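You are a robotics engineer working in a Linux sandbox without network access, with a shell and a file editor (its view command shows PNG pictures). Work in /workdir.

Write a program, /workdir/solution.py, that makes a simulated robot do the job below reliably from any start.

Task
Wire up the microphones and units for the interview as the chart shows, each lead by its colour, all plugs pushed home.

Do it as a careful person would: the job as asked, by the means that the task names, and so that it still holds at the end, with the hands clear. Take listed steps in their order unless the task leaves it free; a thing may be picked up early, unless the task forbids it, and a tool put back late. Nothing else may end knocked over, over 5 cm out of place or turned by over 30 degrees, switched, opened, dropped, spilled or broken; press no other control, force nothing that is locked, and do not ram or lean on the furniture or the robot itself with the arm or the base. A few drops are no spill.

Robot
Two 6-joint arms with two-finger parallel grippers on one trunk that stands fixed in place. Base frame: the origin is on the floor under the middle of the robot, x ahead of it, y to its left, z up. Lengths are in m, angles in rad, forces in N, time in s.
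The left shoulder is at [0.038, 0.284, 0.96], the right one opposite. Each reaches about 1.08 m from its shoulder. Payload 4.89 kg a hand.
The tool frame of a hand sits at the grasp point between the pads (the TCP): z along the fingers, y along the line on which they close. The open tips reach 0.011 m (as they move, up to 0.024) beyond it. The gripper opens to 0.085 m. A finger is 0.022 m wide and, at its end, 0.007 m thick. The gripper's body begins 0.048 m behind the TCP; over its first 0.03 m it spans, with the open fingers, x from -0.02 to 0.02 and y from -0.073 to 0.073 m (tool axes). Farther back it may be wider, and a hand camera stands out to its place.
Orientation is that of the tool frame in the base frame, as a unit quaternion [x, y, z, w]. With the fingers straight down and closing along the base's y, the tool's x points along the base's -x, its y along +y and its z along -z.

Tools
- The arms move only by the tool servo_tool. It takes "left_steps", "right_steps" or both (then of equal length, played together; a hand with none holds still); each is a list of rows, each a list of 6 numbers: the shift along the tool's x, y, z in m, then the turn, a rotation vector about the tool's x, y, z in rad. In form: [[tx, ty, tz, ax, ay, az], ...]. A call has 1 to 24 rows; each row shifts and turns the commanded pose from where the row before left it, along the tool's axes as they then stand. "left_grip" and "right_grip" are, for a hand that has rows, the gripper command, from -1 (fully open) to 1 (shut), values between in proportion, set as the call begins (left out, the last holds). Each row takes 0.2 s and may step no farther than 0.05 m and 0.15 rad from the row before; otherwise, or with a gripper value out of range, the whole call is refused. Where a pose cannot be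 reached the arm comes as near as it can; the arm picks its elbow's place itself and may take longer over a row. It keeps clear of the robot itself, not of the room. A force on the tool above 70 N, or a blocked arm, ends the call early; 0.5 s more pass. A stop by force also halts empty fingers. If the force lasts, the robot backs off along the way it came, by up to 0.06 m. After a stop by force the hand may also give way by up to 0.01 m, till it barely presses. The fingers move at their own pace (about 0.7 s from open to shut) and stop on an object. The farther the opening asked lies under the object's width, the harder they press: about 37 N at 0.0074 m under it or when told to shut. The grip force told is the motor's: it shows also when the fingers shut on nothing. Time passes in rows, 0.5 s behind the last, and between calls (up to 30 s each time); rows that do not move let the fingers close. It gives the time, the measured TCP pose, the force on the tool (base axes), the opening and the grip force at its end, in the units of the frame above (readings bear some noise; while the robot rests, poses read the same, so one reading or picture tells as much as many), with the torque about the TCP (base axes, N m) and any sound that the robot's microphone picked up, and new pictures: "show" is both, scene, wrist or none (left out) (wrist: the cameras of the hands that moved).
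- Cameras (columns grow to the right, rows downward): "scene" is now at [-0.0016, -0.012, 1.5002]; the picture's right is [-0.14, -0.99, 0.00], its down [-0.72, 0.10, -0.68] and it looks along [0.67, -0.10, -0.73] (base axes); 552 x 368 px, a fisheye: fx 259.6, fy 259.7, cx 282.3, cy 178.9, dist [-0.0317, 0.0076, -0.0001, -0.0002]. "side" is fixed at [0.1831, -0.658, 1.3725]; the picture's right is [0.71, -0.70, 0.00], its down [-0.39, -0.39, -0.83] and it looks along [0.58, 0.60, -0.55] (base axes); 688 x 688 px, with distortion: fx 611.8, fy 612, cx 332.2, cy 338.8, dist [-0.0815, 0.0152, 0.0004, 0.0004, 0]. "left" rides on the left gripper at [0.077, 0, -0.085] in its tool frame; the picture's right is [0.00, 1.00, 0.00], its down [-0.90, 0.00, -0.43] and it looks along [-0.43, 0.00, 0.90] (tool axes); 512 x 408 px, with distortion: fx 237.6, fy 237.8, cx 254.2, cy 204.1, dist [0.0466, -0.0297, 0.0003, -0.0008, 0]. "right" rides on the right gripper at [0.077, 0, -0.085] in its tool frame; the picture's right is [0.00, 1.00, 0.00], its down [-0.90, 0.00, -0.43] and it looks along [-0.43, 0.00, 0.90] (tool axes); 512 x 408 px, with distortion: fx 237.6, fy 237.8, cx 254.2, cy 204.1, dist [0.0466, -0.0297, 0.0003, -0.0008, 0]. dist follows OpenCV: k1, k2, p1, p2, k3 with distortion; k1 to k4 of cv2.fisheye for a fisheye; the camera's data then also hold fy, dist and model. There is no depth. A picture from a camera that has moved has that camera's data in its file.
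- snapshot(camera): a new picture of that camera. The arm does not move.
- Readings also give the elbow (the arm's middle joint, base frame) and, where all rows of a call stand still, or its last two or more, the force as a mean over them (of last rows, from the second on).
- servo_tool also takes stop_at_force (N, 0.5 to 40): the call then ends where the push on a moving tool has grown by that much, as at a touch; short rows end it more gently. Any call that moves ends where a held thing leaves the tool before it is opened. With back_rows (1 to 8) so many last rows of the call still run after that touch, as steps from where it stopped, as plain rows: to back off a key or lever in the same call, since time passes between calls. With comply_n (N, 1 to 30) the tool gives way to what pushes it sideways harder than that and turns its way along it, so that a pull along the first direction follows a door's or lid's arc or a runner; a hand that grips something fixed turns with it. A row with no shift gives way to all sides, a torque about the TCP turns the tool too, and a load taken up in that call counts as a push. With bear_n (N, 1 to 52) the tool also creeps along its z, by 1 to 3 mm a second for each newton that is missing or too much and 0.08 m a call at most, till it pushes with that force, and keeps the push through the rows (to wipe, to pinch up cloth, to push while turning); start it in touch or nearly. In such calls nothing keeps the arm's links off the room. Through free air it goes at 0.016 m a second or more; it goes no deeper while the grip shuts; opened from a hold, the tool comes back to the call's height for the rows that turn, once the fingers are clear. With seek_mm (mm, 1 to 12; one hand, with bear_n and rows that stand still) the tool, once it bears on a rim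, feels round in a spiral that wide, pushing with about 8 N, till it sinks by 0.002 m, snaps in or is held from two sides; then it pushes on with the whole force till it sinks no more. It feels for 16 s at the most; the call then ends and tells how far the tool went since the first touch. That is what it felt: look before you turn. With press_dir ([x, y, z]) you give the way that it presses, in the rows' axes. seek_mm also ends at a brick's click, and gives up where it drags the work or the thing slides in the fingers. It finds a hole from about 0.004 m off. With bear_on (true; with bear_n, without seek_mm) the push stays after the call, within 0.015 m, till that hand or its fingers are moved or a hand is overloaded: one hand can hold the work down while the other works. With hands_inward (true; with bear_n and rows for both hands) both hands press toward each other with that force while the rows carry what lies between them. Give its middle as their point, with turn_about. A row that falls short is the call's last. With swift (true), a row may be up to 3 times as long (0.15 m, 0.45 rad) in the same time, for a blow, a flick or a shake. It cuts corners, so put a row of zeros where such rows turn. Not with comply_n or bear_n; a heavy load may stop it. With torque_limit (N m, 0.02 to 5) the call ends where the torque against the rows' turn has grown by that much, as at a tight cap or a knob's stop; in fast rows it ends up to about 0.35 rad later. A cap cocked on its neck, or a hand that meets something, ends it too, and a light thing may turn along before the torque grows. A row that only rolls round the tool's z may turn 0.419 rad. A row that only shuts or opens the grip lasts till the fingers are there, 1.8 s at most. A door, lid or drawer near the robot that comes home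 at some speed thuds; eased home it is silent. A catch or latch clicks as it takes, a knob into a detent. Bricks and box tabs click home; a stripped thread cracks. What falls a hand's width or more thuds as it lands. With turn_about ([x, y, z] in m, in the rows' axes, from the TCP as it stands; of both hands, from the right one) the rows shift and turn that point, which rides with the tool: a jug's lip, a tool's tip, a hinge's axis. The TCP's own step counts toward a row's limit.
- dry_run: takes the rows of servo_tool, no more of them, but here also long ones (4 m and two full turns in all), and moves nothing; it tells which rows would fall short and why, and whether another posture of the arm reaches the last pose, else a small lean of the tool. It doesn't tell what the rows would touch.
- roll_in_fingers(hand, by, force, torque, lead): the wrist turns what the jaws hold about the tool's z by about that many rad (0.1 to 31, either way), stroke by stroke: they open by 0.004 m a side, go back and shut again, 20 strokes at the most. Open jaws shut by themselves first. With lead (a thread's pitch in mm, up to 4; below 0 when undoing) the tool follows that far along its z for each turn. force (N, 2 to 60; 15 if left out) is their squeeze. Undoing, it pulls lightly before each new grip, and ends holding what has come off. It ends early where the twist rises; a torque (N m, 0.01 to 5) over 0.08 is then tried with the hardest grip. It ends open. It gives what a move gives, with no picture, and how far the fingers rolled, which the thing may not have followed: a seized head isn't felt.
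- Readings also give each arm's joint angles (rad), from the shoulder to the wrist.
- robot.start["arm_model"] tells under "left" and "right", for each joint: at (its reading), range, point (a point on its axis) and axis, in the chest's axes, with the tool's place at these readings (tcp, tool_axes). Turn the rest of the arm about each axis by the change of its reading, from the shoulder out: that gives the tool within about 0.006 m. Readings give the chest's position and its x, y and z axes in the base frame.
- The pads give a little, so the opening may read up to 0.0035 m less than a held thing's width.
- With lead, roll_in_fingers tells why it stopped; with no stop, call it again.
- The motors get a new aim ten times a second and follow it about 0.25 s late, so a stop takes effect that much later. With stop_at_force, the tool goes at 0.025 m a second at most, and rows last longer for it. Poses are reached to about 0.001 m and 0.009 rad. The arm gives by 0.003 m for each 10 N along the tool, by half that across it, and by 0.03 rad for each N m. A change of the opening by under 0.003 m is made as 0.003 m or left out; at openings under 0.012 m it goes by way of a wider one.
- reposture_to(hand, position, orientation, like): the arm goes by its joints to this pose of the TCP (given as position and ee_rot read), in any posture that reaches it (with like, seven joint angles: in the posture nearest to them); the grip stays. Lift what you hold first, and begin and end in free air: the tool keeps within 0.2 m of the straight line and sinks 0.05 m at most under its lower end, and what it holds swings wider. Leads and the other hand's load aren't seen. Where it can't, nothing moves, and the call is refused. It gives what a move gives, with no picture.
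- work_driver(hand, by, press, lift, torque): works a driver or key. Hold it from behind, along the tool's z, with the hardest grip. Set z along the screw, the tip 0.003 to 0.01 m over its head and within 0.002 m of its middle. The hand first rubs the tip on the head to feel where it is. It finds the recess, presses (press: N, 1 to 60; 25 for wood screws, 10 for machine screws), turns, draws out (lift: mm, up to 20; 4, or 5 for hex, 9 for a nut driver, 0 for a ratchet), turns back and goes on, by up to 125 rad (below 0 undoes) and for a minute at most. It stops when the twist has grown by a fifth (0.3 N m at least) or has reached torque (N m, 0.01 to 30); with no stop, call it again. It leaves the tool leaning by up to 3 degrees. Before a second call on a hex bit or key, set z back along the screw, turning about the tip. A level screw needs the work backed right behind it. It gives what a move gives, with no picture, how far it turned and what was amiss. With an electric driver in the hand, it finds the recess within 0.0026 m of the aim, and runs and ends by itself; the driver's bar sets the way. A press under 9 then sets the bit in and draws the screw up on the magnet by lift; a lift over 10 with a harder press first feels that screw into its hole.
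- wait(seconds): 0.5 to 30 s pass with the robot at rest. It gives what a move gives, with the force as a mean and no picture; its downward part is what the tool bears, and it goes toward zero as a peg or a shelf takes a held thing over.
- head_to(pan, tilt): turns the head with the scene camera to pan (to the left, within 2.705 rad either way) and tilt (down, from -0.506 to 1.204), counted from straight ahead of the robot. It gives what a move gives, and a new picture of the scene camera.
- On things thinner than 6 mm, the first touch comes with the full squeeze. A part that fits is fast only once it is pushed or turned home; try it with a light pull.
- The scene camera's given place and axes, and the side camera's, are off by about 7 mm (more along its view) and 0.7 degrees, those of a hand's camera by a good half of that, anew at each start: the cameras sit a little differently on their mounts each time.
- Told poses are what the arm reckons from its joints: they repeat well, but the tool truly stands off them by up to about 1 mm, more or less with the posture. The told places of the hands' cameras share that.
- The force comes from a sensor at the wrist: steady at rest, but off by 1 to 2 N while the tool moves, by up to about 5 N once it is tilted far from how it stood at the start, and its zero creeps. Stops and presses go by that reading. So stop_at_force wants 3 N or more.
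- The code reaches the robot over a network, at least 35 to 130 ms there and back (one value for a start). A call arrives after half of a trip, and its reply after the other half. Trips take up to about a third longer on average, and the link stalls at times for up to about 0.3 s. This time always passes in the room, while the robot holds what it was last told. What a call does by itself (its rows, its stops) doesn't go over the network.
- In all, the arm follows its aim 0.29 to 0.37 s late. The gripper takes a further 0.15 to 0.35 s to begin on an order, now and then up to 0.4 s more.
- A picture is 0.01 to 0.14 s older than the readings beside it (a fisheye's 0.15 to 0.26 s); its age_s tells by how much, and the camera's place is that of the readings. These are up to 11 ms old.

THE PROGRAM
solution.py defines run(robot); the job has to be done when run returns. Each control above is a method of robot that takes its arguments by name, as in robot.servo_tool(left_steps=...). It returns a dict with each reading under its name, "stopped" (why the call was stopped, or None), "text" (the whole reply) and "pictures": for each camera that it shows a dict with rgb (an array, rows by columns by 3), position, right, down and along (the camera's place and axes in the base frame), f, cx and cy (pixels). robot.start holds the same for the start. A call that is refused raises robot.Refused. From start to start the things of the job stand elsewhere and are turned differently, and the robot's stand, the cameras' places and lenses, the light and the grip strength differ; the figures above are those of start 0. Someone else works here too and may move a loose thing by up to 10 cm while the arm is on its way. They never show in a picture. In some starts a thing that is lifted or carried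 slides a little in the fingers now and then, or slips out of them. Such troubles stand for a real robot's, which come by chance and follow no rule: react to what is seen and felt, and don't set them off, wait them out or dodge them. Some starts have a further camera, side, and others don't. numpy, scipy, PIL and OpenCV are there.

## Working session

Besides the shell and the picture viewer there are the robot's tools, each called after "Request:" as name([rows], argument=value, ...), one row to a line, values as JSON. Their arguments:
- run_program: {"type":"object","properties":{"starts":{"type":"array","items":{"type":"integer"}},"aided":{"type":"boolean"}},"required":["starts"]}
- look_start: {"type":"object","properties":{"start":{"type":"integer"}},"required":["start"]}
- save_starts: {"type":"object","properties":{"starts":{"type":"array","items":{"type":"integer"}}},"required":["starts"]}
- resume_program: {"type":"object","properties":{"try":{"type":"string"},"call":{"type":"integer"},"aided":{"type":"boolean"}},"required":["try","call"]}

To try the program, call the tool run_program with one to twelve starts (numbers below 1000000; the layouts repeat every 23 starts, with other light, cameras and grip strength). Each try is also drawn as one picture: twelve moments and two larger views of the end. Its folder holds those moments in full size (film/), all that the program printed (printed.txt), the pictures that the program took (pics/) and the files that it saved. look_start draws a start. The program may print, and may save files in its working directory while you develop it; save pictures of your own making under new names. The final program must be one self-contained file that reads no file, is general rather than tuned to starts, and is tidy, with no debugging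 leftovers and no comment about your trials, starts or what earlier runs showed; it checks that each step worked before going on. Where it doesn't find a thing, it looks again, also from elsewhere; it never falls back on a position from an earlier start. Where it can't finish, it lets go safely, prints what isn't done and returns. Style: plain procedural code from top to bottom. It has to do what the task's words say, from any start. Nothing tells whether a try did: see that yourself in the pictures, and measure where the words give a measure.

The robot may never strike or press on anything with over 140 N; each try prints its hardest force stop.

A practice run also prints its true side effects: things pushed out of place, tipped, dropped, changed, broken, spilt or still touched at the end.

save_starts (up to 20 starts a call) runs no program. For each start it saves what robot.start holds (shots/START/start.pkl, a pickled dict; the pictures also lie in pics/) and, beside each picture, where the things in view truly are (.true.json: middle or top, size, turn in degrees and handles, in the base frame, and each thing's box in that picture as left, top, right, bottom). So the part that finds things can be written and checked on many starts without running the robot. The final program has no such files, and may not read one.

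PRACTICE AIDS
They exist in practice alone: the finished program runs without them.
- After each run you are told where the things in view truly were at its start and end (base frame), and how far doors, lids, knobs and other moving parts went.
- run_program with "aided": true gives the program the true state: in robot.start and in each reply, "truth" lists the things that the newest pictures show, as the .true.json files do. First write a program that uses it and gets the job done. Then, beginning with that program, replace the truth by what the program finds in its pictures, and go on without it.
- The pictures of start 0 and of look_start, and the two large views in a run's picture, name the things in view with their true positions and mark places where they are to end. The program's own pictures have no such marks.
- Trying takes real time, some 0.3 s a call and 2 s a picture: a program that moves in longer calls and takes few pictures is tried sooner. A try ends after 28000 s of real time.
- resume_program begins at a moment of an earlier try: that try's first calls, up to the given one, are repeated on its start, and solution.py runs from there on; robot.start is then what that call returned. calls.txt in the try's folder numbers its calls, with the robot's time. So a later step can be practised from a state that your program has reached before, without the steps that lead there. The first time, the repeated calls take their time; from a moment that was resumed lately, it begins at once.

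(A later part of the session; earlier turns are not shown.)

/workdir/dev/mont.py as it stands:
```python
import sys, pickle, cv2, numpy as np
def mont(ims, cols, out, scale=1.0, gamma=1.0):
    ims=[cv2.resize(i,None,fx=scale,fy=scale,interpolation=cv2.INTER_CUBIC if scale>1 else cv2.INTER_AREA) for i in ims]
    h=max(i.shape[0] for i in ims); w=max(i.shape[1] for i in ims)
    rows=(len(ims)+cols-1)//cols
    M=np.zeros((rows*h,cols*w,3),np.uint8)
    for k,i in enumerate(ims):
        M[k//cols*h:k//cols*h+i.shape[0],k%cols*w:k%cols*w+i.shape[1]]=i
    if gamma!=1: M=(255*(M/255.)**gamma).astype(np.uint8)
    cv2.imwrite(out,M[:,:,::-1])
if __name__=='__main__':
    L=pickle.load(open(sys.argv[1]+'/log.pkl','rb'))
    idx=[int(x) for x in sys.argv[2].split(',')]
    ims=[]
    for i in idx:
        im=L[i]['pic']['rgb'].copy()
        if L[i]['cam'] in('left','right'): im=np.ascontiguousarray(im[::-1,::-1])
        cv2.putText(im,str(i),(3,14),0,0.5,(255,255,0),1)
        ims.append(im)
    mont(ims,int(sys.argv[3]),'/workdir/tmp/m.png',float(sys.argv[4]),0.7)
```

Request:
run_program(starts=[0,2,3,5,6,7], aided=true)

```text
start 0: the program ran to its end; ended at 687 s after 335 calls; force stops 1, the hardest at 80 N; side effects: none; picture: runs/010_start0/film.png
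truly, at the start (base frame, m): red patch lead middle [0.812, 0.305, 0.744]; red microphone plug middle [0.789, 0.163, 0.75], turned 179.0 degrees; red microphone plug middle [0.827, 0.162, 0.75], turned -1.0 degrees; yellow patch lead middle [0.735, 0.288, 0.744]; yellow microphone plug middle [0.718, 0.146, 0.75], turned 0.0 degrees; yellow microphone plug middle [0.752, 0.146, 0.75], turned -180.0 degrees; green patch lead middle [0.663, 0.281, 0.744]; green microphone plug middle [0.644, 0.139, 0.75], turned -1.0 degrees; green microphone plug middle [0.675, 0.138, 0.75], turned 179.0 degrees; blue patch lead middle [0.799, -0.383, 0.743]; blue jack plug middle [0.788, -0.246, 0.747], turned -3.0 degrees; blue jack plug middle [0.823, -0.248, 0.747], turned 176.0 degrees; white patch lead middle [0.739, -0.401, 0.743]; white jack plug middle [0.717, -0.265, 0.747], turned -179.0 degrees; white jack plug middle [0.752, -0.263, 0.747], turned 2.0 degrees; orange patch lead middle [0.635, -0.374, 0.743]
truly, at the end (base frame, m): red patch lead middle [0.944, 0.098, 0.907]; red microphone plug middle [0.893, 0.16, 0.8], turned 169.0 degrees; red microphone plug middle [0.87, 0.072, 0.8], turned -139.0 degrees; yellow patch lead middle [0.862, 0.198, 0.816]; yellow microphone plug middle [0.878, 0.252, 0.8], turned -172.0 degrees; yellow microphone plug middle [0.87, 0.028, 0.801], turned -123.0 degrees; green patch lead middle [0.865, 0.192, 0.84]; green microphone plug middle [0.873, 0.358, 0.8], turned -163.0 degrees; green microphone plug middle [0.871, -0.016, 0.8], turned 1.0 degrees; blue patch lead middle [0.939, -0.122, 0.861]; blue jack plug middle [0.871, -0.06, 0.791], turned -3.0 degrees; blue jack plug middle [0.852, -0.192, 0.763], turned -33.0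 degrees; white patch lead middle [0.942, -0.235, 0.833]; white jack plug middle [0.896, -0.327, 0.791], turned 28.0 degrees; white jack plug middle [0.872, -0.104, 0.791], turned -5.0 degrees; orange patch lead middle [0.874, -0.392, 0.849]
9s] touch -14.3 [0.9, -0.1, 0.6]
[292 593s] grip 0.0 [1.1, 0.0, 0.7] (array([0.0379, 0.    , 0.0988]), array([0.6537, 0.    , 0.7567]))
[294 595s] --- purple [('link', 'RETURN'), ('mixer', 'RETURN')]
[296 601s] plugs [(array([0.648, 0.025, 0.749]), array([0.33, 0.94, 0.  ]), True, 1.06), (array([0.681, 0.014, 0.749]), array([0.34, 0.94, 0.  ]), True, 1.03)]
[296 601s] plan [0.648 0.025 0.749] ('link', 'RETURN') [45.  0.] [0, 0.0238] 0.35
[297 608s] close look [ 1.  -0.6  0. ] [-0.004  0.001  0.   ] 1.075224771103032 True
[299 611s] touch -14.0 [0.6, -0.5, 1.0]
[302 615s] grip 0.0 [0.8, -0.6, 1.1] (array([0.0379, 0.    , 0.0982]), array([0.6576, 0.    , 0.7534]))
[304 617s] --- purple [('link', 'RETURN'), ('mixer', 'RETURN')]
[306 623s] plugs [(array([0.648, 0.025, 0.749]), array([0.33, 0.94, 0.  ]), True, 1.06), (array([0.681, 0.014, 0.749]), array([0.33, 0.94, 0.  ]), True, 1.01)]
[306 623s] plan [0.648 0.025 0.749] ('link', 'RETURN') [45.  0.] [0, 0.0238] 0.35
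[307 630s] close look [ 0.7 -0.6 -0. ] [-0.003  0.001  0.   ] 1.0848730783466076 True
[309 633s] touch -13.9 [0.9, -0.6, 0.9]
[312 637s] grip 0.0 [1.0, -0.5, 1.5] (array([0.0377, 0.    , 0.0986]), array([0.6555, 0.    , 0.7552]))
[314 639s] --- purple [('link', 'RETURN'), ('mixer', 'RETURN')]
[316 645s] plugs [(array([0.648, 0.025, 0.749]), array([0.34, 0.94, 0.  ]), True, 1.06), (array([0.681, 0.014, 0.749]), array([0.33, 0.94, 0.  ]), True, 1.02)]
[316 645s] plan [0.648 0.025 0.749] ('link', 'RETURN') [45.  0.] [0, 0.0238] 0.35
[317 652s] close look [ 1.  -0.2  0. ] [-0.005  0.002  0.   ] 1.088219917955853 True
[319 655s] touch -14.0 [0.7, -0.4, 1.1]
[322 659s] grip 0.0 [0.6, 0.2, 1.1] (array([0.0378, 0.    , 0.0988]), array([0.6529, 0.    , 0.7574]))
[324 661s] --- purple [('link', 'RETURN'), ('mixer', 'RETURN')]
[326 667s] plugs [(array([0.648, 0.025, 0.749]), array([0.34, 0.94, 0.  ]), True, 1.06), (array([0.681, 0.014, 0.749]), array([0.33, 0.94, 0.  ]), True, 1.03)]
[326 667s] plan [0.648 0.025 0.749] ('link', 'RETURN') [45.  0.] [0, 0.0238] 0.35
[327 674s] close look [ 0.7 -0.3  0. ] [-0.01   0.004  0.   ] 1.0988405968639117 True
[329 677s] touch -13.6 [0.9, -0.1, 1.5]
[332 681s] grip 0.0 [1.0, -0.7, 1.3] (array([0.0371, 0.    , 0.0992]), array([0.655 , 0.    , 0.7557]))
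Not done: the blue lead is not in amp IN.
Not done: the orange lead is not in link IN.
Not done: the purple lead is not in link RETURN.
Not done: the purple lead is not in mixer RETURN.
CPU 82.065083494 END 687.1 seated 10

start 2: the program ran to its end; ended at 600 s after 250 calls; force stops 0; side effects: none; picture: runs/010_start2/film.png
truly, at the start (base frame, m): red patch lead middle [0.805, 0.289, 0.744]; red microphone plug middle [0.786, 0.146, 0.75], turned 180.0 degrees; red microphone plug middle [0.824, 0.146, 0.75], turned 0.0 degrees; yellow patch lead middle [0.735, 0.288, 0.744]; yellow microphone plug middle [0.718, 0.146, 0.75], turned 0.0 degrees; yellow microphone plug middle [0.752, 0.146, 0.75], turned -180.0 degrees; green patch lead middle [0.696, 0.339, 0.745]; green microphone plug middle [0.638, 0.206, 0.75], turned 163.0 degrees; green microphone plug middle [0.672, 0.197, 0.75], turned 168.0 degrees; blue patch lead middle [0.811, -0.377, 0.743]; blue jack plug middle [0.787, -0.241, 0.747], turned 3.0 degrees; blue jack plug middle [0.822, -0.24, 0.747], turned -178.0 degrees; white patch lead middle [0.735, -0.379, 0.743]; white jack plug middle [0.718, -0.242, 0.747], turned 179.0 degrees; white jack plug middle [0.752, -0.242, 0.747], turned 0.0 degrees; orange patch lead middle [0.664, -0.428, 0.743]
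truly, at the end (base frame, m): red patch lead middle [0.918, 0.241, 0.804]; red microphone plug middle [0.891, 0.144, 0.8], turned 171.0 degrees; red microphone plug middle [0.835, 0.14, 0.75], turned -21.0 degrees; yellow patch lead middle [0.887, 0.14, 0.893]; yellow microphone plug middle [0.89, 0.018, 0.8], turned 106.0 degrees; yellow microphone plug middle [0.943, 0.244, 0.8], turned -165.0 degrees; green patch lead middle [0.899, 0.174, 0.86]; green microphone plug middle [0.889, -0.026, 0.8], turned 146.0 degrees; green microphone plug middle [0.949, 0.355, 0.8], turned -174.0 degrees; blue patch lead middle [0.91, -0.197, 0.852]; blue jack plug middle [0.887, -0.07, 0.791], turned 3.0 degrees; blue jack plug middle [0.811, -0.281, 0.755], turned -102.0 degrees; white patch lead middle [0.902, -0.207, 0.831]; white jack plug middle [0.886, -0.114, 0.791], turned 8.0 degrees; white jack plug middle [0.774, -0.217, 0.75], turned 50.0 degrees; orange patch lead middle [0.664, -0.428, 0.743]
0.703, -0.027,  0.748]), array([-0.05,  1.  ,  0.  ]), True, 1.08), (array([ 0.738, -0.025,  0.748]), array([-0.05,  1.  ,  0.  ]), True, 1.06)]
[221 513s] plan [ 0.703 -0.027  0.748] ('link', 'RETURN') [45.  0.] [0, 0.0238] 0.35
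[222 521s] close look [0.9 0.1 0. ] [0.018 0.001 0.   ] 1.1071428571428577 True
[224 524s] touch 24.2 [-0.4, 1.0, -1.4]
[225 525s] --- purple [('link', 'RETURN'), ('mixer', 'RETURN')]
[227 531s] plugs [(array([ 0.704, -0.027,  0.748]), array([-0.04,  1.  ,  0.  ]), True, 1.07), (array([ 0.738, -0.025,  0.748]), array([-0.05,  1.  ,  0.  ]), True, 1.07)]
[227 531s] plan [ 0.704 -0.027  0.748] ('link', 'RETURN') [45.  0.] [0, 0.0238] 0.35
[228 539s] close look [ 0.5 -0.1  0. ] [0.005 0.    0.   ] 1.1064011454582219 True
[230 542s] touch 24.2 [-0.5, 0.8, -1.1]
[231 543s] --- purple [('link', 'RETURN'), ('mixer', 'RETURN')]
[233 549s] plugs [(array([ 0.703, -0.027,  0.748]), array([-0.06,  1.  ,  0.  ]), True, 1.08), (array([ 0.738, -0.025,  0.748]), array([-0.05,  1.  ,  0.  ]), True, 1.07)]
[233 549s] plan [ 0.703 -0.027  0.748] ('link', 'RETURN') [45.  0.] [0, 0.0238] 0.35
[234 556s] close look [-0.1  0.1  0. ] [-0.016 -0.001  0.   ] 1.1056555708249414 True
[236 560s] touch 24.3 [-0.3, 0.6, -1.3]
[237 561s] --- purple [('link', 'RETURN'), ('mixer', 'RETURN')]
[239 567s] plugs [(array([ 0.703, -0.027,  0.748]), array([-0.05,  1.  ,  0.  ]), True, 1.08), (array([ 0.738, -0.025,  0.748]), array([-0.05,  1.  ,  0.  ]), True, 1.06)]
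[239 567s] plan [ 0.703 -0.027  0.748] ('link', 'RETURN') [45.  0.] [0, 0.0238] 0.35
[240 575s] close look [-0.3 -0.2  0. ] [-0.028 -0.002  0.   ] 1.1066009231976104 True
[242 578s] touch 24.7 [-0.4, 1.1, -1.2]
[243 579s] --- purple [('link', 'RETURN'), ('mixer', 'RETURN')]
[245 585s] plugs [(array([ 0.704, -0.027,  0.748]), array([-0.04,  1.  ,  0.  ]), True, 1.07), (array([ 0.738, -0.025,  0.748]), array([-0.05,  1.  ,  0.  ]), True, 1.05)]
[245 585s] plan [ 0.704 -0.027  0.748] ('link', 'RETURN') [45.  0.] [0, 0.0238] 0.35
[246 592s] close look [-0.8 -0.3  0. ] [-0.042 -0.003  0.   ] 1.1065153394426623 True
[248 596s] touch 24.5 [0.0, 0.4, -0.8]
Not done: the red lead is not in mixer MIC 1.
Not done: the blue lead is not in amp IN.
Not done: the white lead is not in recorder IN.
Not done: the orange lead is not in recorder OUT.
Not done: the orange lead is not in link IN.
Not done: the purple lead is not in link RETURN.
Not done: the purple lead is not in mixer RETURN.
CPU 110.97592518 END 599.8 seated 7

start 3: the program ran to its end; ended at 595 s after 277 calls; force stops 0; side effects: iv link tipped; picture: runs/010_start3/film.png
truly, at the start (base frame, m): red patch lead middle [0.805, 0.339, 0.744]; red microphone plug middle [0.786, 0.196, 0.75], turned 180.0 degrees; red microphone plug middle [0.824, 0.196, 0.75], turned 0.0 degrees; yellow patch lead middle [0.735, 0.338, 0.744]; yellow microphone plug middle [0.718, 0.196, 0.75], turned 0.0 degrees; yellow microphone plug middle [0.752, 0.196, 0.75], turned -180.0 degrees; green patch lead middle [0.672, 0.372, 0.744]; green microphone plug middle [0.647, 0.231, 0.75], turned -4.0 degrees; green microphone plug middle [0.678, 0.229, 0.75], turned 176.0 degrees; blue patch lead middle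 [0.805, -0.329, 0.743]; blue jack plug middle [0.787, -0.192, 0.747], turned 0.0 degrees; blue jack plug middle [0.823, -0.192, 0.747], turned 179.0 degrees; white patch lead middle [0.74, -0.32, 0.743]; white jack plug middle [0.716, -0.184, 0.747], turned -178.0 degrees; white jack plug middle [0.751, -0.182, 0.747], turned 3.0 degrees; orange patch lead middle [0.641, -0.309, 0.743]
truly, at the end (base frame, m): red patch lead middle [0.841, 0.218, 0.823]; red microphone plug middle [0.898, 0.204, 0.8], turned 177.0 degrees; red microphone plug middle [0.871, 0.12, 0.8], turned -106.0 degrees; yellow patch lead middle [0.88, 0.194, 0.912]; yellow microphone plug middle [0.873, 0.076, 0.8], turned 131.0 degrees; yellow microphone plug middle [0.872, 0.31, 0.8], turned -180.0 degrees; green patch lead middle [0.869, 0.229, 0.85]; green microphone plug middle [0.874, 0.032, 0.8], turned 130.0 degrees; green microphone plug middle [0.899, 0.396, 0.8], turned 166.0 degrees; blue patch lead middle [0.947, -0.068, 0.859]; blue jack plug middle [0.876, -0.013, 0.791], turned -12.0 degrees; blue jack plug middle [0.869, -0.15, 0.763], turned -16.0 degrees; white patch lead middle [0.925, -0.132, 0.804]; white jack plug middle [0.878, -0.056, 0.791], turned -10.0 degrees; white jack plug middle [0.784, -0.164, 0.748], turned -80.0 degrees; orange patch lead middle [0.804, -0.246, 0.8]
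0.05, -0.06] False
[236 508s] push 11 off [-0.1  0.4  4.6] [-1.3 -0.5 -0.2] [-8.0, 0.0, 25.7] [-0.46, 0.04, -0.05] False
[237 509s] push 18 off [-0.2 -0.2 -1.3] [-1.4 -0.5 -0.4] [-11.9, -1.3, 27.5] [-0.49, 0.12, -0.17] False
[238 510s] push 25 off [-0.3 -1.  -6.7] [-1.6 -0.5 -0.3] [-13.6, -2.0, 30.3] [-0.56, 0.1, -0.03] False
[239 511s] push 32 off [-0.7 -0.8 -7.7] [-1.8 -0.5 -0.3] [-13.5, -3.9, 41.3] [-0.65, 0.29, -0.08] False
[240 513s] push 39 off [-0.3 -0.9 -8.2] [-2.1 -0.6 -0.4] [-16.8, -2.9, 52.5] [-0.76, 0.44, -0.18] False
[241 514s] seated off [-0.7 -0.2 -8.3] [-4.1, -0.6, 2.3]
[243 516s] STOPPED stopped in row 24 (right hand): the held thing left the tool; the commanded pose is now the measured one
[246 526s] --- purple [('link', 'RETURN'), ('mixer', 'RETURN')]
[248 533s] plugs [(array([ 0.813, -0.152,  0.75 ]), array([-0.97,  0.18, -0.18]), False, 1.0), (array([ 0.848, -0.211,  0.791]), array([-0.84, -0.54, -0.  ]), True, 0.71)]
[248 533s] plan [ 0.813 -0.152  0.75 ] ('link', 'RETURN') [31. -7.] [0.002, 0.0238] 2.92
[250 539s] close look [-1.3 -0.5  6.2] [-0.021 -0.021  0.161] 1.0656775570129886 False
[254 545s] grip 0.0 [1.2, 0.1, 0.1] (array([-0.0017,  0.    ,  0.0684]), array([ 0.8808, -0.    ,  0.4736]))
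[256 547s] --- purple [('link', 'RETURN'), ('mixer', 'RETURN')]
[258 551s] plugs [(array([ 0.738, -0.236,  0.826]), array([ 0.18, -0.98, -0.09]), False, 1.11), (array([ 0.813, -0.152,  0.752]), array([-0.98,  0.16, -0.13]), False, 1.02)]
[258 551s] plan [ 0.738 -0.236  0.826] ('link', 'RETURN') [45.  0.] [0, 0.0238] 1.64
[260 560s] close look [ 1.2 -1.3  0.3] [0.024 0.001 0.1  ] 1.115383334542676 False
[264 566s] grip 0.0 [0.1, 0.2, 0.4] (array([-0.0085, -0.    ,  0.0483]), array([ 0.7019, -0.    ,  0.7123]))
[266 568s] --- purple [('link', 'RETURN'), ('mixer', 'RETURN')]
[268 574s] plugs [(array([ 0.737, -0.237,  0.827]), array([ 0.17, -0.99, -0.02]), False, 1.11), (array([ 0.812, -0.152,  0.752]), array([-0.97,  0.17, -0.16]), False, 0.98)]
[268 574s] plan [ 0.737 -0.237  0.827] ('link', 'RETURN') [45.  0.] [0, 0.0238] 1.64
[270 583s] close look [ 1.4 -1.4 -5.2] [-0.003  0.     0.063] 1.1561652859004405 False
[274 589s] grip 0.0 [-0.1, -0.1, -0.2] (array([-0.0091, -0.    ,  0.0469]), array([ 0.6996, -0.    ,  0.7145]))
Not done: the blue lead is not in amp IN.
Not done: the white lead is not in recorder IN.
Not done: the purple lead is not in link RETURN.
Not done: the purple lead is not in mixer RETURN.
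CPU 73.09558545 END 594.5 seated 10

start 5: the program ran to its end; ended at 643 s after 298 calls; force stops 0; side effects: none; picture: runs/010_start5/film.png
truly, at the start (base frame, m): red patch lead middle [0.805, 0.289, 0.744]; red microphone plug middle [0.786, 0.146, 0.75], turned 180.0 degrees; red microphone plug middle [0.824, 0.146, 0.75], turned 0.0 degrees; yellow patch lead middle [0.735, 0.288, 0.744]; yellow microphone plug middle [0.718, 0.146, 0.75], turned 0.0 degrees; yellow microphone plug middle [0.752, 0.146, 0.75], turned -180.0 degrees; green patch lead middle [0.628, 0.327, 0.744]; green microphone plug middle [0.634, 0.184, 0.75], turned 8.0 degrees; green microphone plug middle [0.664, 0.188, 0.75], turned -172.0 degrees; blue patch lead middle [0.808, -0.392, 0.743]; blue jack plug middle [0.79, -0.255, 0.747], turned 0.0 degrees; blue jack plug middle [0.825, -0.255, 0.747], turned 179.0 degrees; white patch lead middle [0.727, -0.406, 0.743]; white jack plug middle [0.712, -0.268, 0.747], turned 178.0 degrees; white jack plug middle [0.747, -0.269, 0.747], turned -1.0 degrees; orange patch lead middle [0.647, -0.387, 0.743]
truly, at the end (base frame, m): red patch lead middle [0.88, 0.261, 0.798]; red microphone plug middle [0.89, 0.16, 0.8], turned 170.0 degrees; red microphone plug middle [0.819, 0.149, 0.75], turned 177.0 degrees; yellow patch lead middle [0.868, 0.137, 0.905]; yellow microphone plug middle [0.877, 0.018, 0.8], turned 95.0 degrees; yellow microphone plug middle [0.891, 0.253, 0.8], turned 171.0 degrees; green patch lead middle [0.879, 0.185, 0.84]; green microphone plug middle [0.896, 0.357, 0.8], turned -171.0 degrees; green microphone plug middle [0.878, -0.026, 0.8], turned -12.0 degrees; blue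 patch lead middle [0.917, -0.177, 0.839]; blue jack plug middle [0.88, -0.07, 0.791], turned 1.0 degrees; blue jack plug middle [0.851, -0.313, 0.76], turned 48.0 degrees; white patch lead middle [0.952, -0.25, 0.832]; white jack plug middle [0.911, -0.348, 0.791], turned 34.0 degrees; white jack plug middle [0.881, -0.114, 0.791], turned -5.0 degrees; orange patch lead middle [0.999, -0.429, 0.869]
.75]), array([-1.  , -0.03,  0.  ]), True, 1.04)]
[241 504s] plan [ 0.771 -0.272  0.75 ] ('link', 'RETURN') [45.  7.] [0, 0.0238] 1.18
[242 510s] close look [ 0.1 -0.1  0. ] [0.021 0.006 0.   ] 1.1071428571428577 True
[244 514s] touch -2.3 [-1.2, 1.6, -2.0]
[247 517s] grip 0.0141 [-1.3, 2.0, -1.6] (array([0.0086, 0.    , 0.0392]), array([0.7066, 0.    , 0.7076]))
[249 524s] socket ('link', 'RETURN') yaw 0 [1.8 2.1 0. ] 0.3
[253 533s] --- purple [('link', 'RETURN'), ('mixer', 'RETURN')]
[255 539s] plugs [(array([ 0.808, -0.279,  0.741]), array([ 0.83, -0.53, -0.19]), False, 1.17), (array([ 0.811, -0.199,  0.75 ]), array([ 1.  , -0.04, -0.  ]), True, 0.93)]
[255 539s] plan [ 0.808 -0.279  0.741] ('link', 'RETURN') [45.  0.] [0, 0.0238] 1.6
[257 548s] close look [0.  1.7 8.8] [0.059 0.066 0.187] 1.1784006242768057 True
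[259 552s] touch -1.3 [-0.2, 3.3, -1.5]
[262 555s] grip 0.0137 [-0.2, 2.4, -1.4] (array([ 0.0097, -0.    ,  0.0385]), array([0.7047, 0.    , 0.7095]))
[265 563s] socket ('link', 'RETURN') yaw 0 [0.7 2.5 0. ] 0.3
[269 573s] --- purple [('link', 'RETURN'), ('mixer', 'RETURN')]
[271 580s] plugs [(array([ 0.79 , -0.225,  0.75 ]), array([0.05, 1.  , 0.  ]), True, 1.08), (array([ 0.806, -0.295,  0.751]), array([ 0.77, -0.61, -0.21]), False, 0.92)]
[271 580s] plan [ 0.79  -0.225  0.75 ] ('link', 'RETURN') [45.  0.] [0, 0.0238] 0.79
[272 587s] close look [-0.5 -1.2  0. ] [-0.021  0.001  0.   ] 1.1071428571428577 True
[274 590s] touch -1.7 [-0.1, -0.1, -1.9]
[277 594s] grip 0.0141 [-0.4, -0.2, -1.7] (array([ 0.0104, -0.    ,  0.0385]), array([0.707 , 0.    , 0.7072]))
[279 600s] socket ('link', 'RETURN') yaw 0 [-0.8  2.2  0. ] 0.29
[283 609s] --- purple [('link', 'RETURN'), ('mixer', 'RETURN')]
[285 614s] plugs [(array([ 0.773, -0.233,  0.75 ]), array([-0.69,  0.73,  0.  ]), True, 1.03), (array([ 0.841, -0.322,  0.75 ]), array([ 1.  , -0.01, -0.  ]), True, 0.96)]
[285 614s] plan [ 0.773 -0.233  0.75 ] ('link', 'RETURN') [45. -7.] [0, 0.0238] 1.18
[286 620s] close look [ 0.7 -0.8  0. ] [0.006 0.006 0.   ] 1.10260869491668 True
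[288 623s] touch -1.3 [-2.1, -1.0, -1.8]
[291 626s] grip 0.0137 [-1.9, -1.0, -1.5] (array([0.0085, 0.    , 0.0409]), array([0.71  , 0.    , 0.7042]))
[293 632s] socket ('link', 'RETURN') yaw 0 [2.  2.8 0. ] 0.3
Not done: the red lead is not in mixer MIC 1.
Not done: the blue lead is not in amp IN.
Not done: the purple lead is not in link RETURN.
Not done: the purple lead is not in mixer RETURN.
CPU 74.610045654 END 642.8 seated 10

start 6: the program ran to its end; ended at 541 s after 261 calls; force stops 0; side effects: none; picture: runs/010_start6/film.png
truly, at the start (base frame, m): red patch lead middle [0.805, 0.289, 0.744]; red microphone plug middle [0.786, 0.146, 0.75], turned 180.0 degrees; red microphone plug middle [0.824, 0.146, 0.75], turned 0.0 degrees; yellow patch lead middle [0.735, 0.288, 0.744]; yellow microphone plug middle [0.718, 0.146, 0.75], turned 0.0 degrees; yellow microphone plug middle [0.752, 0.146, 0.75], turned -180.0 degrees; green patch lead middle [0.655, 0.312, 0.744]; green microphone plug middle [0.632, 0.17, 0.75], turned -3.0 degrees; green microphone plug middle [0.663, 0.168, 0.75], turned 177.0 degrees; blue patch lead middle [0.805, -0.379, 0.743]; blue jack plug middle [0.787, -0.242, 0.747], turned 0.0 degrees; blue jack plug middle [0.823, -0.242, 0.747], turned 179.0 degrees; white patch lead middle [0.724, -0.38, 0.743]; white jack plug middle [0.715, -0.242, 0.747], turned 176.0 degrees; white jack plug middle [0.75, -0.244, 0.747], turned -3.0 degrees; orange patch lead middle [0.642, -0.398, 0.743]
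truly, at the end (base frame, m): red patch lead middle [0.97, 0.105, 0.887]; red microphone plug middle [0.896, 0.145, 0.8], turned 170.0 degrees; red microphone plug middle [0.893, 0.064, 0.801], turned -104.0 degrees; yellow patch lead middle [0.867, 0.153, 0.836]; yellow microphone plug middle [0.893, 0.02, 0.8], turned 113.0 degrees; yellow microphone plug middle [0.872, 0.26, 0.8], turned 172.0 degrees; green patch lead middle [0.878, 0.188, 0.846]; green microphone plug middle [0.9, 0.361, 0.8], turned -168.0 degrees; green microphone plug middle [0.893, -0.024, 0.8], turned -1.0 degrees; blue patch lead middle [0.905, -0.204, 0.838]; blue jack plug middle [0.893, -0.069, 0.791], turned 1.0 degrees; blue jack plug middle [0.814, -0.267, 0.747], turned -111.0 degrees; white patch lead middle [0.942, -0.247, 0.861]; white jack plug middle [0.893, -0.113, 0.792], turned -4.0 degrees; white jack plug middle [0.887, -0.347, 0.791], turned -90.0 degrees; orange patch lead middle [0.867, -0.382, 0.781]
pth 7.8 [-2.3, -2.8, 2.7]
[216 449s] push 4 off [ 0.4 -1.   2.7] [-0.5 -0.6 -0.2] [-1.5, -4.7, 12.7] [0.28, -0.08, 0.27] False
[217 450s] push 11 off [ 0.7 -1.2 -3.4] [-0.5 -0.6 -0.3] [-3.0, -5.6, 14.3] [0.17, 0.04, 0.13] True
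[218 451s] seated off [ 0.5 -1.  -3.3] [1.5, -4.8, 3.6]
[220 455s] --- orange [('link', 'IN')]
[224 463s] plugs [(array([ 0.884, -0.455,  0.738]), array([ 0.37, -0.13, -0.92]), False, 0.8)]
[224 463s] no plan
[224 463s] --- purple [('link', 'RETURN'), ('mixer', 'RETURN')]
[226 470s] plugs [(array([ 0.695, -0.019,  0.749]), array([0.21, 0.98, 0.  ]), True, 1.09), (array([ 0.729, -0.026,  0.749]), array([0.21, 0.98, 0.  ]), True, 1.08)]
[226 470s] plan [ 0.695 -0.019  0.749] ('link', 'RETURN') [45.  0.] [0, 0.0238] 0.35
[227 477s] close look [-0.1 -0.3  0. ] [-0.014  0.003  0.   ] 1.0991322114354092 True
[229 480s] touch -0.8 [0.9, 0.0, 6.8]
[232 484s] grip 0.014 [2.6, 0.6, 0.0] (array([ 0.0111, -0.    ,  0.0371]), array([ 0.7067, -0.    ,  0.7075]))
[234 491s] socket ('link', 'RETURN') yaw 0 [0.6 0.1 0. ] 0.85
[236 494s] try 0 0 depth 8.1 [1.4, -5.0, 2.2]
[237 496s] push 4 off [ 1.2 -0.7  8.5] [-0.3 -1.2  0. ] [0.7, -2.1, 21.5] [0.13, 0.11, 0.19] False
[238 498s] push 11 off [ 1.1 -0.9  1.5] [-0.3 -1.3  0. ] [-0.5, -3.0, 21.9] [0.24, 0.12, 0.26] False
[239 499s] push 18 off [ 1.1 -0.7 -2.5] [-0.3 -1.6  0. ] [-1.6, -2.3, 25.1] [0.21, -0.12, 0.23] False
[240 500s] push 25 off [ 1.1 -0.6 -6.1] [-0.2 -1.8 -0.1] [-1.4, -3.0, 31.0] [0.26, 0.01, 0.26] True
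[241 502s] seated off [ 0.6 -0.6 -6.2] [3.1, -3.1, 4.4]
[243 505s] --- purple [('mixer', 'RETURN')]
[245 510s] plugs [(array([ 0.788, -0.213,  0.749]), array([-0.71,  0.71,  0.  ]), True, 0.77)]
[245 510s] plan [ 0.788 -0.213  0.749] ('mixer', 'RETURN') [24. -7.] [0.002, 0.0238] 2.07
[246 514s] close look [-0.3 -0.2  0. ] [-0.011 -0.011  0.   ] 1.1060267686843877 True
[248 518s] touch -1.2 [-0.6, 1.7, 5.8]
[251 521s] grip 0.0135 [1.0, 1.5, -1.3] (array([0.0187, 0.    , 0.0321]), array([0.9139, 0.    , 0.4059]))
[253 527s] socket ('mixer', 'RETURN') yaw 0 [1.  0.3 0. ] 0.56
[255 530s] try 0 0 depth 9.4 [2.5, -5.7, 1.9]
[256 532s] push 4 off [ 0.3 -0.7  1.2] [-0.1 -0.7 -0.1] [3.1, -6.1, 12.7] [0.11, 0.26, 0.35] False
[257 534s] push 11 off [ 0.3 -0.9 -2.8] [-0.1 -0.9 -0.1] [1.9, -6.7, 17.9] [0.12, 0.16, 0.35] True
[258 535s] seated off [ 0.4 -0.9 -2.8] [3.4, -6.5, 5.6]
Not done: the blue lead is not in amp IN.
Not done: the orange lead is not in link IN.
CPU 66.334181007 END 541.1 seated 12

start 7: the program ran to its end; ended at 611 s after 301 calls; force stops 1, the hardest at 92 N; side effects: none; picture: runs/010_start7/film.png
truly, at the start (base frame, m): red patch lead middle [0.821, 0.296, 0.744]; red microphone plug middle [0.796, 0.153, 0.75], turned 178.0 degrees; red microphone plug middle [0.835, 0.152, 0.75], turned -2.0 degrees; yellow patch lead middle [0.731, 0.288, 0.744]; yellow microphone plug middle [0.719, 0.145, 0.75], turned 2.0 degrees; yellow microphone plug middle [0.753, 0.146, 0.75], turned -178.0 degrees; green patch lead middle [0.65, 0.315, 0.744]; green microphone plug middle [0.641, 0.172, 0.75], turned 3.0 degrees; green microphone plug middle [0.672, 0.173, 0.75], turned -177.0 degrees; blue patch lead middle [0.804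, -0.404, 0.743]; blue jack plug middle [0.795, -0.266, 0.747], turned -3.0 degrees; blue jack plug middle [0.83, -0.268, 0.747], turned 176.0 degrees; white patch lead middle [0.728, -0.376, 0.744]; white jack plug middle [0.719, -0.238, 0.747], turned 176.0 degrees; white jack plug middle [0.754, -0.24, 0.747], turned 175.0 degrees; orange patch lead middle [0.684, -0.415, 0.745]
truly, at the end (base frame, m): red patch lead middle [0.887, 0.268, 0.808]; red microphone plug middle [0.902, 0.166, 0.8], turned 169.0 degrees; red microphone plug middle [0.827, 0.155, 0.75], turned 175.0 degrees; yellow patch lead middle [0.885, 0.172, 0.826]; yellow microphone plug middle [0.899, 0.262, 0.8], turned -170.0 degrees; yellow microphone plug middle [0.878, 0.027, 0.8], turned -143.0 degrees; green patch lead middle [0.872, 0.194, 0.839]; green microphone plug middle [0.879, 0.366, 0.8], turned -167.0 degrees; green microphone plug middle [0.881, -0.017, 0.8], turned -5.0 degrees; blue patch lead middle [0.948, -0.12, 0.843]; blue jack plug middle [0.884, -0.061, 0.792], turned 0.0 degrees; blue jack plug middle [0.858, -0.203, 0.762], turned 35.0 degrees; white patch lead middle [0.879, -0.228, 0.825]; white jack plug middle [0.886, -0.105, 0.791], turned -5.0 degrees; white jack plug middle [0.796, -0.245, 0.795], turned 161.0 degrees; orange patch lead middle [0.908, -0.286, 0.788]
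5, -0.48, -0.15] False
[259 518s] push 25 off [  3.    2.3 -11.1] [-0.3 -1.8  0.1] [1.4, 1.4, 25.0] [-0.04, -0.53, -0.17] False
[260 520s] push 32 off [  3.1   2.5 -11.2] [-0.2 -2.4  0.3] [-0.2, 1.3, 35.3] [0.01, -0.62, -0.17] False
[261 521s] push 39 off [  3.1   2.5 -11.1] [-0.3 -2.7  0.2] [-1.4, 1.7, 46.3] [-0.01, -0.57, -0.17] False
[262 523s] seated off [  1.3   2.6 -11.4] [1.9, 0.2, 5.6]
[267 534s] --- purple [('link', 'RETURN'), ('mixer', 'RETURN')]
[269 539s] plugs [(array([0.69 , 0.022, 0.749]), array([-0.14,  0.99,  0.  ]), True, 1.06), (array([ 0.738, -0.175,  0.749]), array([-0.97,  0.24,  0.  ]), True, 0.71)]
[269 539s] plan [0.69  0.022 0.749] ('link', 'RETURN') [45.  0.] [0, 0.0238] 0.35
[270 546s] close look [ 0.6 -0.4 -0. ] [0.019 0.003 0.   ] 1.0670499404271445 True
[272 549s] touch -1.9 [-0.6, 2.1, 5.0]
[275 553s] grip 0.0141 [2.0, 2.4, 0.6] (array([ 0.0113, -0.    ,  0.0363]), array([ 0.7052, -0.    ,  0.709 ]))
[277 559s] socket ('link', 'RETURN') yaw 0 [ 0.9 -1.5  0. ] 0.93
[279 562s] try 0 0 depth 9.8 [-2.9, 0.7, 2.2]
[280 565s] push 4 off [0.  0.4 0.8] [ 0.  -0.8  0. ] [-5.1, 1.2, 11.2] [-0.1, -0.6, -0.07] False
[281 566s] push 11 off [ 0.1  0.6 -1.4] [-0.  -1.3  0.1] [-6.7, 1.3, 17.3] [-0.11, -0.75, -0.08] True
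[282 567s] seated off [-0.1  0.6 -1.5] [-3.5, 0.5, 5.0]
[284 571s] --- purple [('mixer', 'RETURN')]
[286 575s] plugs [(array([ 0.735, -0.188,  0.747]), array([-0.93,  0.35, -0.12]), False, 1.07)]
[286 575s] plan [ 0.735 -0.188  0.747] ('mixer', 'RETURN') [24. -7.] [0.002, 0.0238] 2.92
[288 582s] close look [-0.6  0.5  1.4] [-0.011 -0.009  0.118] 1.1012781014076232 True
[290 586s] touch 7.2 [-28.0, 9.8, 33.9]
[291 588s] --- purple [('mixer', 'RETURN')]
[293 591s] plugs [(array([ 0.735, -0.188,  0.748]), array([-0.94,  0.34, -0.07]), False, 1.09)]
[293 591s] plan [ 0.735 -0.188  0.748] ('mixer', 'RETURN') [24. -7.] [0.002, 0.0238] 2.99
[295 598s] close look [ 0.  -0.5  0.4] [-0.016 -0.038  0.068] 1.1037796622529192 True
[297 601s] touch 7.3 [-27.9, 6.6, 36.3]
[298 602s] --- purple [('mixer', 'RETURN')]
[300 606s] plugs [(array([ 0.736, -0.188,  0.749]), array([-0.95,  0.31, -0.08]), False, 1.09)]
[300 606s] no plan
Not done: the red lead is not in mixer MIC 1.
Not done: the blue lead is not in amp IN.
Not done: the white lead is not in recorder IN.
Not done: the orange lead is not in recorder OUT.
Not done: the orange lead is not in link IN.
Not done: the purple lead is not in mixer RETURN.
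CPU 82.502694752 END 611.3 seated 8
```

```bash
cd /workdir; ls runs/010_start0/film; python3 - <<'E'
import cv2,glob,numpy as np
print(cv2.imread('runs/010_start0/film.png').shape)
for f in sorted(glob.glob('runs/010_start0/film/*')): print(f,cv2.imread(f).shape if f.endswith('png') else '')
E
grep -v "push\|plugs \|grip\|close look" runs/010_start0/printed.txt | cut -c1-170 | head -90
```

```text
00_0s.png
01_27s.png
02_72s.png
03_100s.png
04_124s.png
05_171s.png
06_214s.png
07_300s.png
08_378s.png
09_470s.png
10_652s.png
11_687s.png
(1000, 1280, 3)
runs/010_start0/film/00_0s.png (400, 640, 3)
runs/010_start0/film/01_27s.png (400, 640, 3)
runs/010_start0/film/02_72s.png (400, 640, 3)
runs/010_start0/film/03_100s.png (400, 640, 3)
runs/010_start0/film/04_124s.png (400, 640, 3)
runs/010_start0/film/05_171s.png (400, 640, 3)
runs/010_start0/film/06_214s.png (400, 640, 3)
runs/010_start0/film/07_300s.png (400, 640, 3)
runs/010_start0/film/08_378s.png (400, 640, 3)
runs/010_start0/film/09_470s.png (400, 640, 3)
runs/010_start0/film/10_652s.png (400, 640, 3)
runs/010_start0/film/11_687s.png (400, 640, 3)
[2 4s] mixer 0.9157177209854126 [0.830840975865313, -0.03315902413468719, 0.0]
[8 21s] calibration left [-2.057  -0.9744  5.4708  0.6783  7.9695  1.9682] 0.7832307149545749 12 55 0.0926039135273129
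[10 27s] boxes {'host': array([1.086, 0.914, 0.162, 0.   ]), 'guest 1': array([1.082, 0.899, 0.255, 0.105]), 'guest 2': array([1.131, 0.893, 0.358, 0.   ])}
[10 27s] --- red [('host', 'OUT'), ('mixer', 'MIC 1')]
[12 32s] plan [0.788 0.147 0.749] ('host', 'OUT') [45.  0.] [0, 0.029400000000000003] 0.38
[15 42s] touch 0.7 [-3.3, -0.6, 9.7]
[20 51s] socket ('host', 'OUT') yaw 0 [ 0.2 -1.2  0. ] 0.81
[22 54s] try 0 0 depth 6.2 [-3.8, 0.4, 3.0]
[25 59s] seated off [-0.7  0.2  0.4] [-3.8, 0.0, 3.0]
[27 62s] --- red [('mixer', 'MIC 1')]
[29 66s] plan [0.831 0.146 0.749] ('mixer', 'MIC 1') [38.  7.] [-0.002, 0.029400000000000003] 1.65
[32 75s] touch 3.4 [-5.9, -1.1, 15.3]
[33 76s] --- red [('mixer', 'MIC 1')]
[35 81s] plan [0.831 0.146 0.749] ('mixer', 'MIC 1') [38.  7.] [-0.002, 0.029400000000000003] 1.69
[38 90s] touch 3.0 [-7.3, -0.8, 13.7]
[43 100s] socket ('mixer', 'MIC 1') yaw 0 [ 2.4 -0.3  0. ] 0.61
[45 103s] try 0 0 depth -1.2 [-2.1, -0.4, 12.9]
[48 107s] try 2.2 0 depth -1.0 [-1.9, 0.2, 14.5]
[51 111s] try -2.2 0 depth -1.1 [-2.2, -0.2, 14.1]
[54 115s] try 0 2.2 depth -0.9 [-2.5, -0.2, 13.9]
[57 119s] try 0 -2.2 depth -0.9 [-2.2, 0.3, 14.3]
[60 123s] try 4.4 0 depth -1.0 [-3.6, 0.3, 14.8]
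[63 126s] try -4.4 0 depth 5.8 [-0.9, -1.7, 4.1]
[66 131s] seated off [-4.  -0.4  0.7] [0.0, -1.3, 2.8]
[68 134s] --- yellow [('guest 1', 'OUT'), ('mixer', 'MIC 2')]
[70 138s] plan [0.717 0.13  0.749] ('guest 1', 'OUT') [45.  0.] [0, 0.029400000000000003] 0.46
[73 147s] touch 0.8 [-4.2, -1.0, 14.9]
[78 158s] socket ('guest 1', 'OUT') yaw 0 [ 0.2 -0.5  0. ] 0.78
[80 162s] try 0 0 depth 4.0 [-3.4, -0.4, 7.8]
[83 166s] seated off [-1.1  0.   0.9] [-3.2, -0.4, 3.9]
[85 169s] --- yellow [('mixer', 'MIC 2')]
[87 173s] plan [0.764 0.13  0.749] ('mixer', 'MIC 2') [45.  0.] [0, 0.029400000000000003] 0.54
[90 180s] touch 0.7 [-4.2, -1.2, 12.3]
[95 190s] socket ('mixer', 'MIC 2') yaw 15 [ 1. -0.  0.] 0.89
[97 193s] try 0 0 depth 6.0 [-0.6, -0.1, 2.9]
[99 196s] seated off [-0.1  0.1  2.2] [0.4, -0.1, 1.9]
[101 199s] --- green [('guest 2', 'OUT'), ('mixer', 'MIC 3')]
[103 203s] plan [0.645 0.124 0.749] ('guest 2', 'OUT') [45.  0.] [-0.002, 0.029400000000000003] 0.75
[106 211s] touch 1.0 [-3.3, 1.4, 11.5]
[111 220s] socket ('guest 2', 'OUT') yaw 0 [ 0.6 -0.   0. ] 0.77
[113 223s] try 0 0 depth 6.3 [-3.1, -0.5, 3.5]
[116 227s] seated off [-0.4  0.3  0.5] [-3.7, -0.4, 2.5]
[118 231s] --- green [('mixer', 'MIC 3')]
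[120 235s] plan [0.695 0.128 0.749] ('mixer', 'MIC 3') [45.  0.] [0, 0.029400000000000003] 0.59
[123 242s] touch 0.7 [-3.0, -1.1, 12.7]
[128 251s] socket ('mixer', 'MIC 3') yaw 15 [ 1.1 -0.2  0. ] 0.62
[130 255s] try 0 0 depth 6.0 [-2.0, -0.6, 3.5]
[133 259s] seated off [-0.6 -0.3  0.7] [-2.5, 0.6, 2.6]
[141 280s] calibration right [-2.7453  0.4596  4.6727  1.9388  4.9717 -3.7402] 0.7856133938917296 12 50 0.08258735747938317
[143 286s] boxes {'amp': array([ 1.075,  0.903, -0.231,  0.105]), 'recorder': array([ 1.031,  0.915, -0.334, -0.105]), 'link': array([ 1.083,  0.901, -0.43 ,  0.   ])}
[143 286s] --- blue [('mixer', 'PHONES'), ('amp', 'IN')]
[145 292s] plan [ 0.788 -0.237  0.749] ('mixer', 'PHONES') [45.  0.] [0, 0.0238] 0.39
[148 303s] touch -1.0 [-0.9, 0.5, 6.3]
[153 312s] socket ('mixer', 'PHONES') yaw 0 [0.1 0.1 0. ] 0.93
[155 316s] try 0 0 depth 7.8 [1.2, -2.6, -0.8]
[160 323s] seated off [ 1.5 -0.6 -6.7] [2.3, -2.6, 2.6]
[162 326s] --- blue [('amp', 'IN')]
[164 330s] no plan
[164 330s] --- white [('mixer', 'MAIN'), ('recorder', 'IN')]
[166 337s] plan [ 0.752 -0.254  0.749] ('mixer', 'MAIN') [45.  0.] [0, 0.0238] 0.35
[169 348s] touch -1.2 [-0.6, 0.6, 6.6]
[174 358s] socket ('mixer', 'MAIN') yaw 0 [-0.5  0.1  0. ] 0.93
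[176 361s] try 0 0 depth 8.2 [2.9, -2.1, -0.2]
[179 366s] seated off [ 1.  -0.8 -2.3] [2.5, -1.4, 2.5]
[181 369s] --- white [('recorder', 'IN')]
[183 373s] plan [ 0.709 -0.254  0.749] ('recorder', 'IN') [45.  0.] [0, 0.0238] 0.35
[186 382s] touch -1.3 [-2.5, 0.6, 6.7]
[191 390s] socket ('recorder', 'IN') yaw 0 [-0.3 -0.6  0. ] 0.79
[193 394s] try 0 0 depth 2.6 [-1.3, -1.4, 7.7]
[196 398s] try 2.2 0 depth 1.0 [-0.4, -1.3, 10.4]
[199 402s] try -2.2 0 depth 7.2 [2.1, -1.5, -0.1]
[203 408s] seated off [ 0.4 -0.4 -4.5] [6.8, -1.8, 0.1]
[205 412s] --- orange [('recorder', 'OUT'), ('link', 'IN')]
[207 415s] plan [ 0.637 -0.228  0.749] ('recorder', 'OUT') [45.  0.] [0, 0.0238] 1.14
[210 426s] touch -1.3 [-0.3, 0.2, 8.1]
[215 435s] socket ('recorder', 'OUT') yaw -75 [-1.4 -0.9  0. ] 0.95
[217 438s] try 0 0 depth 7.0 [-0.5, -0.1, 0.0]
[220 443s] seated off [ 0.5 -0.3 -2.5] [2.3, -0.7, 0.6]
[222 446s] --- orange [('link', 'IN')]
[224 451s] plan [ 0.776 -0.3    0.749] ('link', 'IN') [31.  0.] [0, 0.0238] 0.92
[227 459s] touch -0.9 [-2.2, 0.5, 6.6]
[232 468s] socket ('link', 'IN') yaw 0 [-0.5 -0.9  0. ] 0.89
[234 472s] try 0 0 depth 1.3 [0.5, -1.3, 9.1]
[237 476s] try 2.2 0 depth 1.3 [0.6, -0.9, 9.2]
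[240 479s] try -2.2 0 depth 6.7 [1.5, -1.3, -0.1]
[247 490s] seated off [ -1.   -0.5 -10.9] [6.8, -1.8, -1.9]
[250 495s] STOPPED stopped in row 5 (right hand): the force on the tool passed its limit at 80 N (the readings are from after the stop); the commanded pose is now the me
[252 500s] --- orange [('link', 'IN')]
[254 504s] plan [ 0.821 -0.32   0.74 ] ('link', 'IN') [24.  7.] [0.002, 0.0238] 2.57
[256 510s] --- orange [('link', 'IN')]
```

View /workdir/runs/010_start6/film.png

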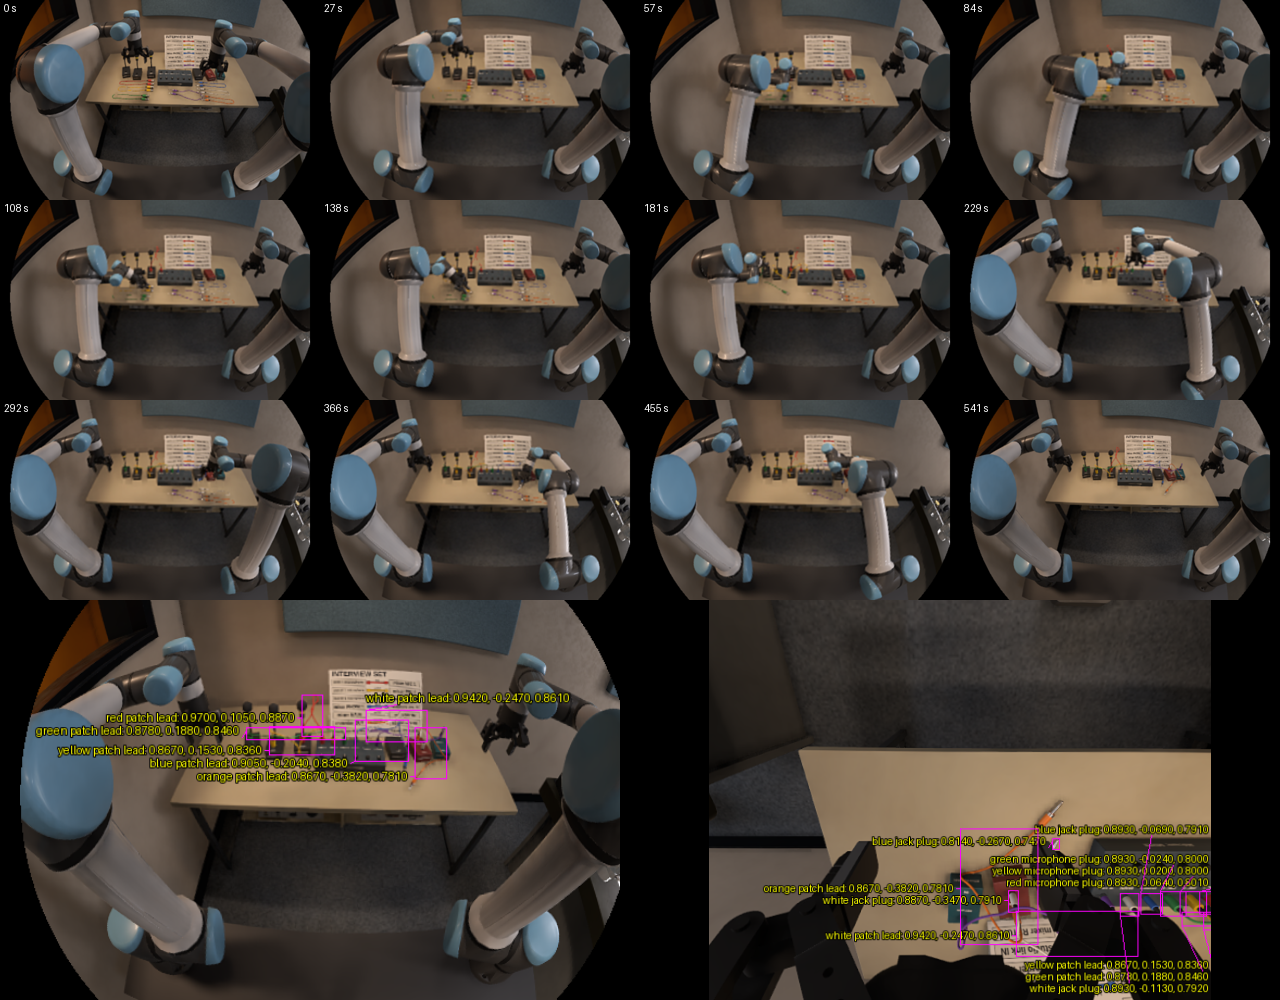

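```bash
cd /workdir; cat > dev/pv.py <<'E'
# usage: pv.py cols scale 010_start0:12,13 ... [crop=r0,r1,c0,c1]   (nearest picture at or after the call; 'N-' = at or before)
import sys,glob,cv2,numpy as np
from mont import mont
ims=[];crop=None
for a in sys.argv[3:]:
    if a.startswith('crop='): crop=[int(x) for x in a[5:].split(',')]; continue
    r,ii=a.split(':')
    fs={int(f.split('/')[-1].split('_')[0]):f for f in glob.glob(f'/workdir/runs/{r}/pics/*.png') if 'left' in f or 'right' in f}
    for i in ii.split(','):
        k=max(x for x in fs if x<=int(i[:-1])) if i.endswith('-') else min(x for x in fs if x>=int(i))
        im=cv2.imread(fs[k])[::-1,::-1,::-1]
        if crop: im=im[crop[0]:crop[1],crop[2]:crop[3]]
        im=np.ascontiguousarray(im); cv2.putText(im,f"{r.split('start')[1]}:{k}",(3,14),0,0.5,(255,255,0),1); ims.append(im)
mont(ims,int(sys.argv[1]),'/workdir/tmp/m.png',float(sys.argv[2]),0.75)
E
for s in 0 2 3 5 6 7; do echo $s; grep -B1 "no plan" runs/010_start$s/printed.txt | grep plugs | cut -c1-150; done; python3 dev/pv.py 4 0.78 010_start0:28,69,86,102,119,163,182,206,223 010_start2:28 010_start6:221,244
```

```text
0
[164 330s] plugs [(array([ 0.846, -0.194,  0.759]), array([-0.69, -0.47, -0.55]), False, 1.07)]
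[274 550s] plugs [(array([ 0.802, -0.318,  0.785]), array([ 0.04, -0.  , -1.  ]), False, 0.8)]
2
[29 66s] plugs [(array([0.824, 0.129, 0.75 ]), array([-0.47, -0.88, -0.  ]), True, 1.06)]
[125 266s] plugs [(array([ 0.84 , -0.224,  0.754]), array([-0.32,  0.89, -0.33]), False, 1.05)]
3
[139 287s] plugs [(array([ 0.864, -0.155,  0.758]), array([-0.63, -0.57, -0.53]), False, 1.04)]
[158 329s] plugs [(array([ 0.78 , -0.152,  0.733]), array([-0.7 ,  0.04, -0.71]), False, 0.9)]
5
[29 64s] plugs [(array([0.831, 0.13 , 0.75 ]), array([-0.11, -0.99, -0.  ]), True, 1.09)]
[124 260s] plugs [(array([ 0.838, -0.237,  0.759]), array([-0.37,  0.8 , -0.48]), False, 1.06)]
6
[139 287s] plugs [(array([ 0.841, -0.229,  0.753]), array([-0.31,  0.91, -0.27]), False, 0.97)]
[224 463s] plugs [(array([ 0.884, -0.455,  0.738]), array([ 0.37, -0.13, -0.92]), False, 0.8)]
7
[29 64s] plugs [(array([0.837, 0.137, 0.75 ]), array([-0.18, -0.98, -0.  ]), True, 1.1)]
[128 262s] plugs [(array([ 0.845, -0.209,  0.755]), array([-0.66, -0.55, -0.51]), False, 0.99)]
[233 470s] plugs [(array([ 0.843, -0.348,  0.749]), array([-0.9 , -0.43, -0.  ]), True, 0.63)]
[300 606s] plugs [(array([ 0.736, -0.188,  0.749]), array([-0.95,  0.31, -0.08]), False, 1.09)]
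```

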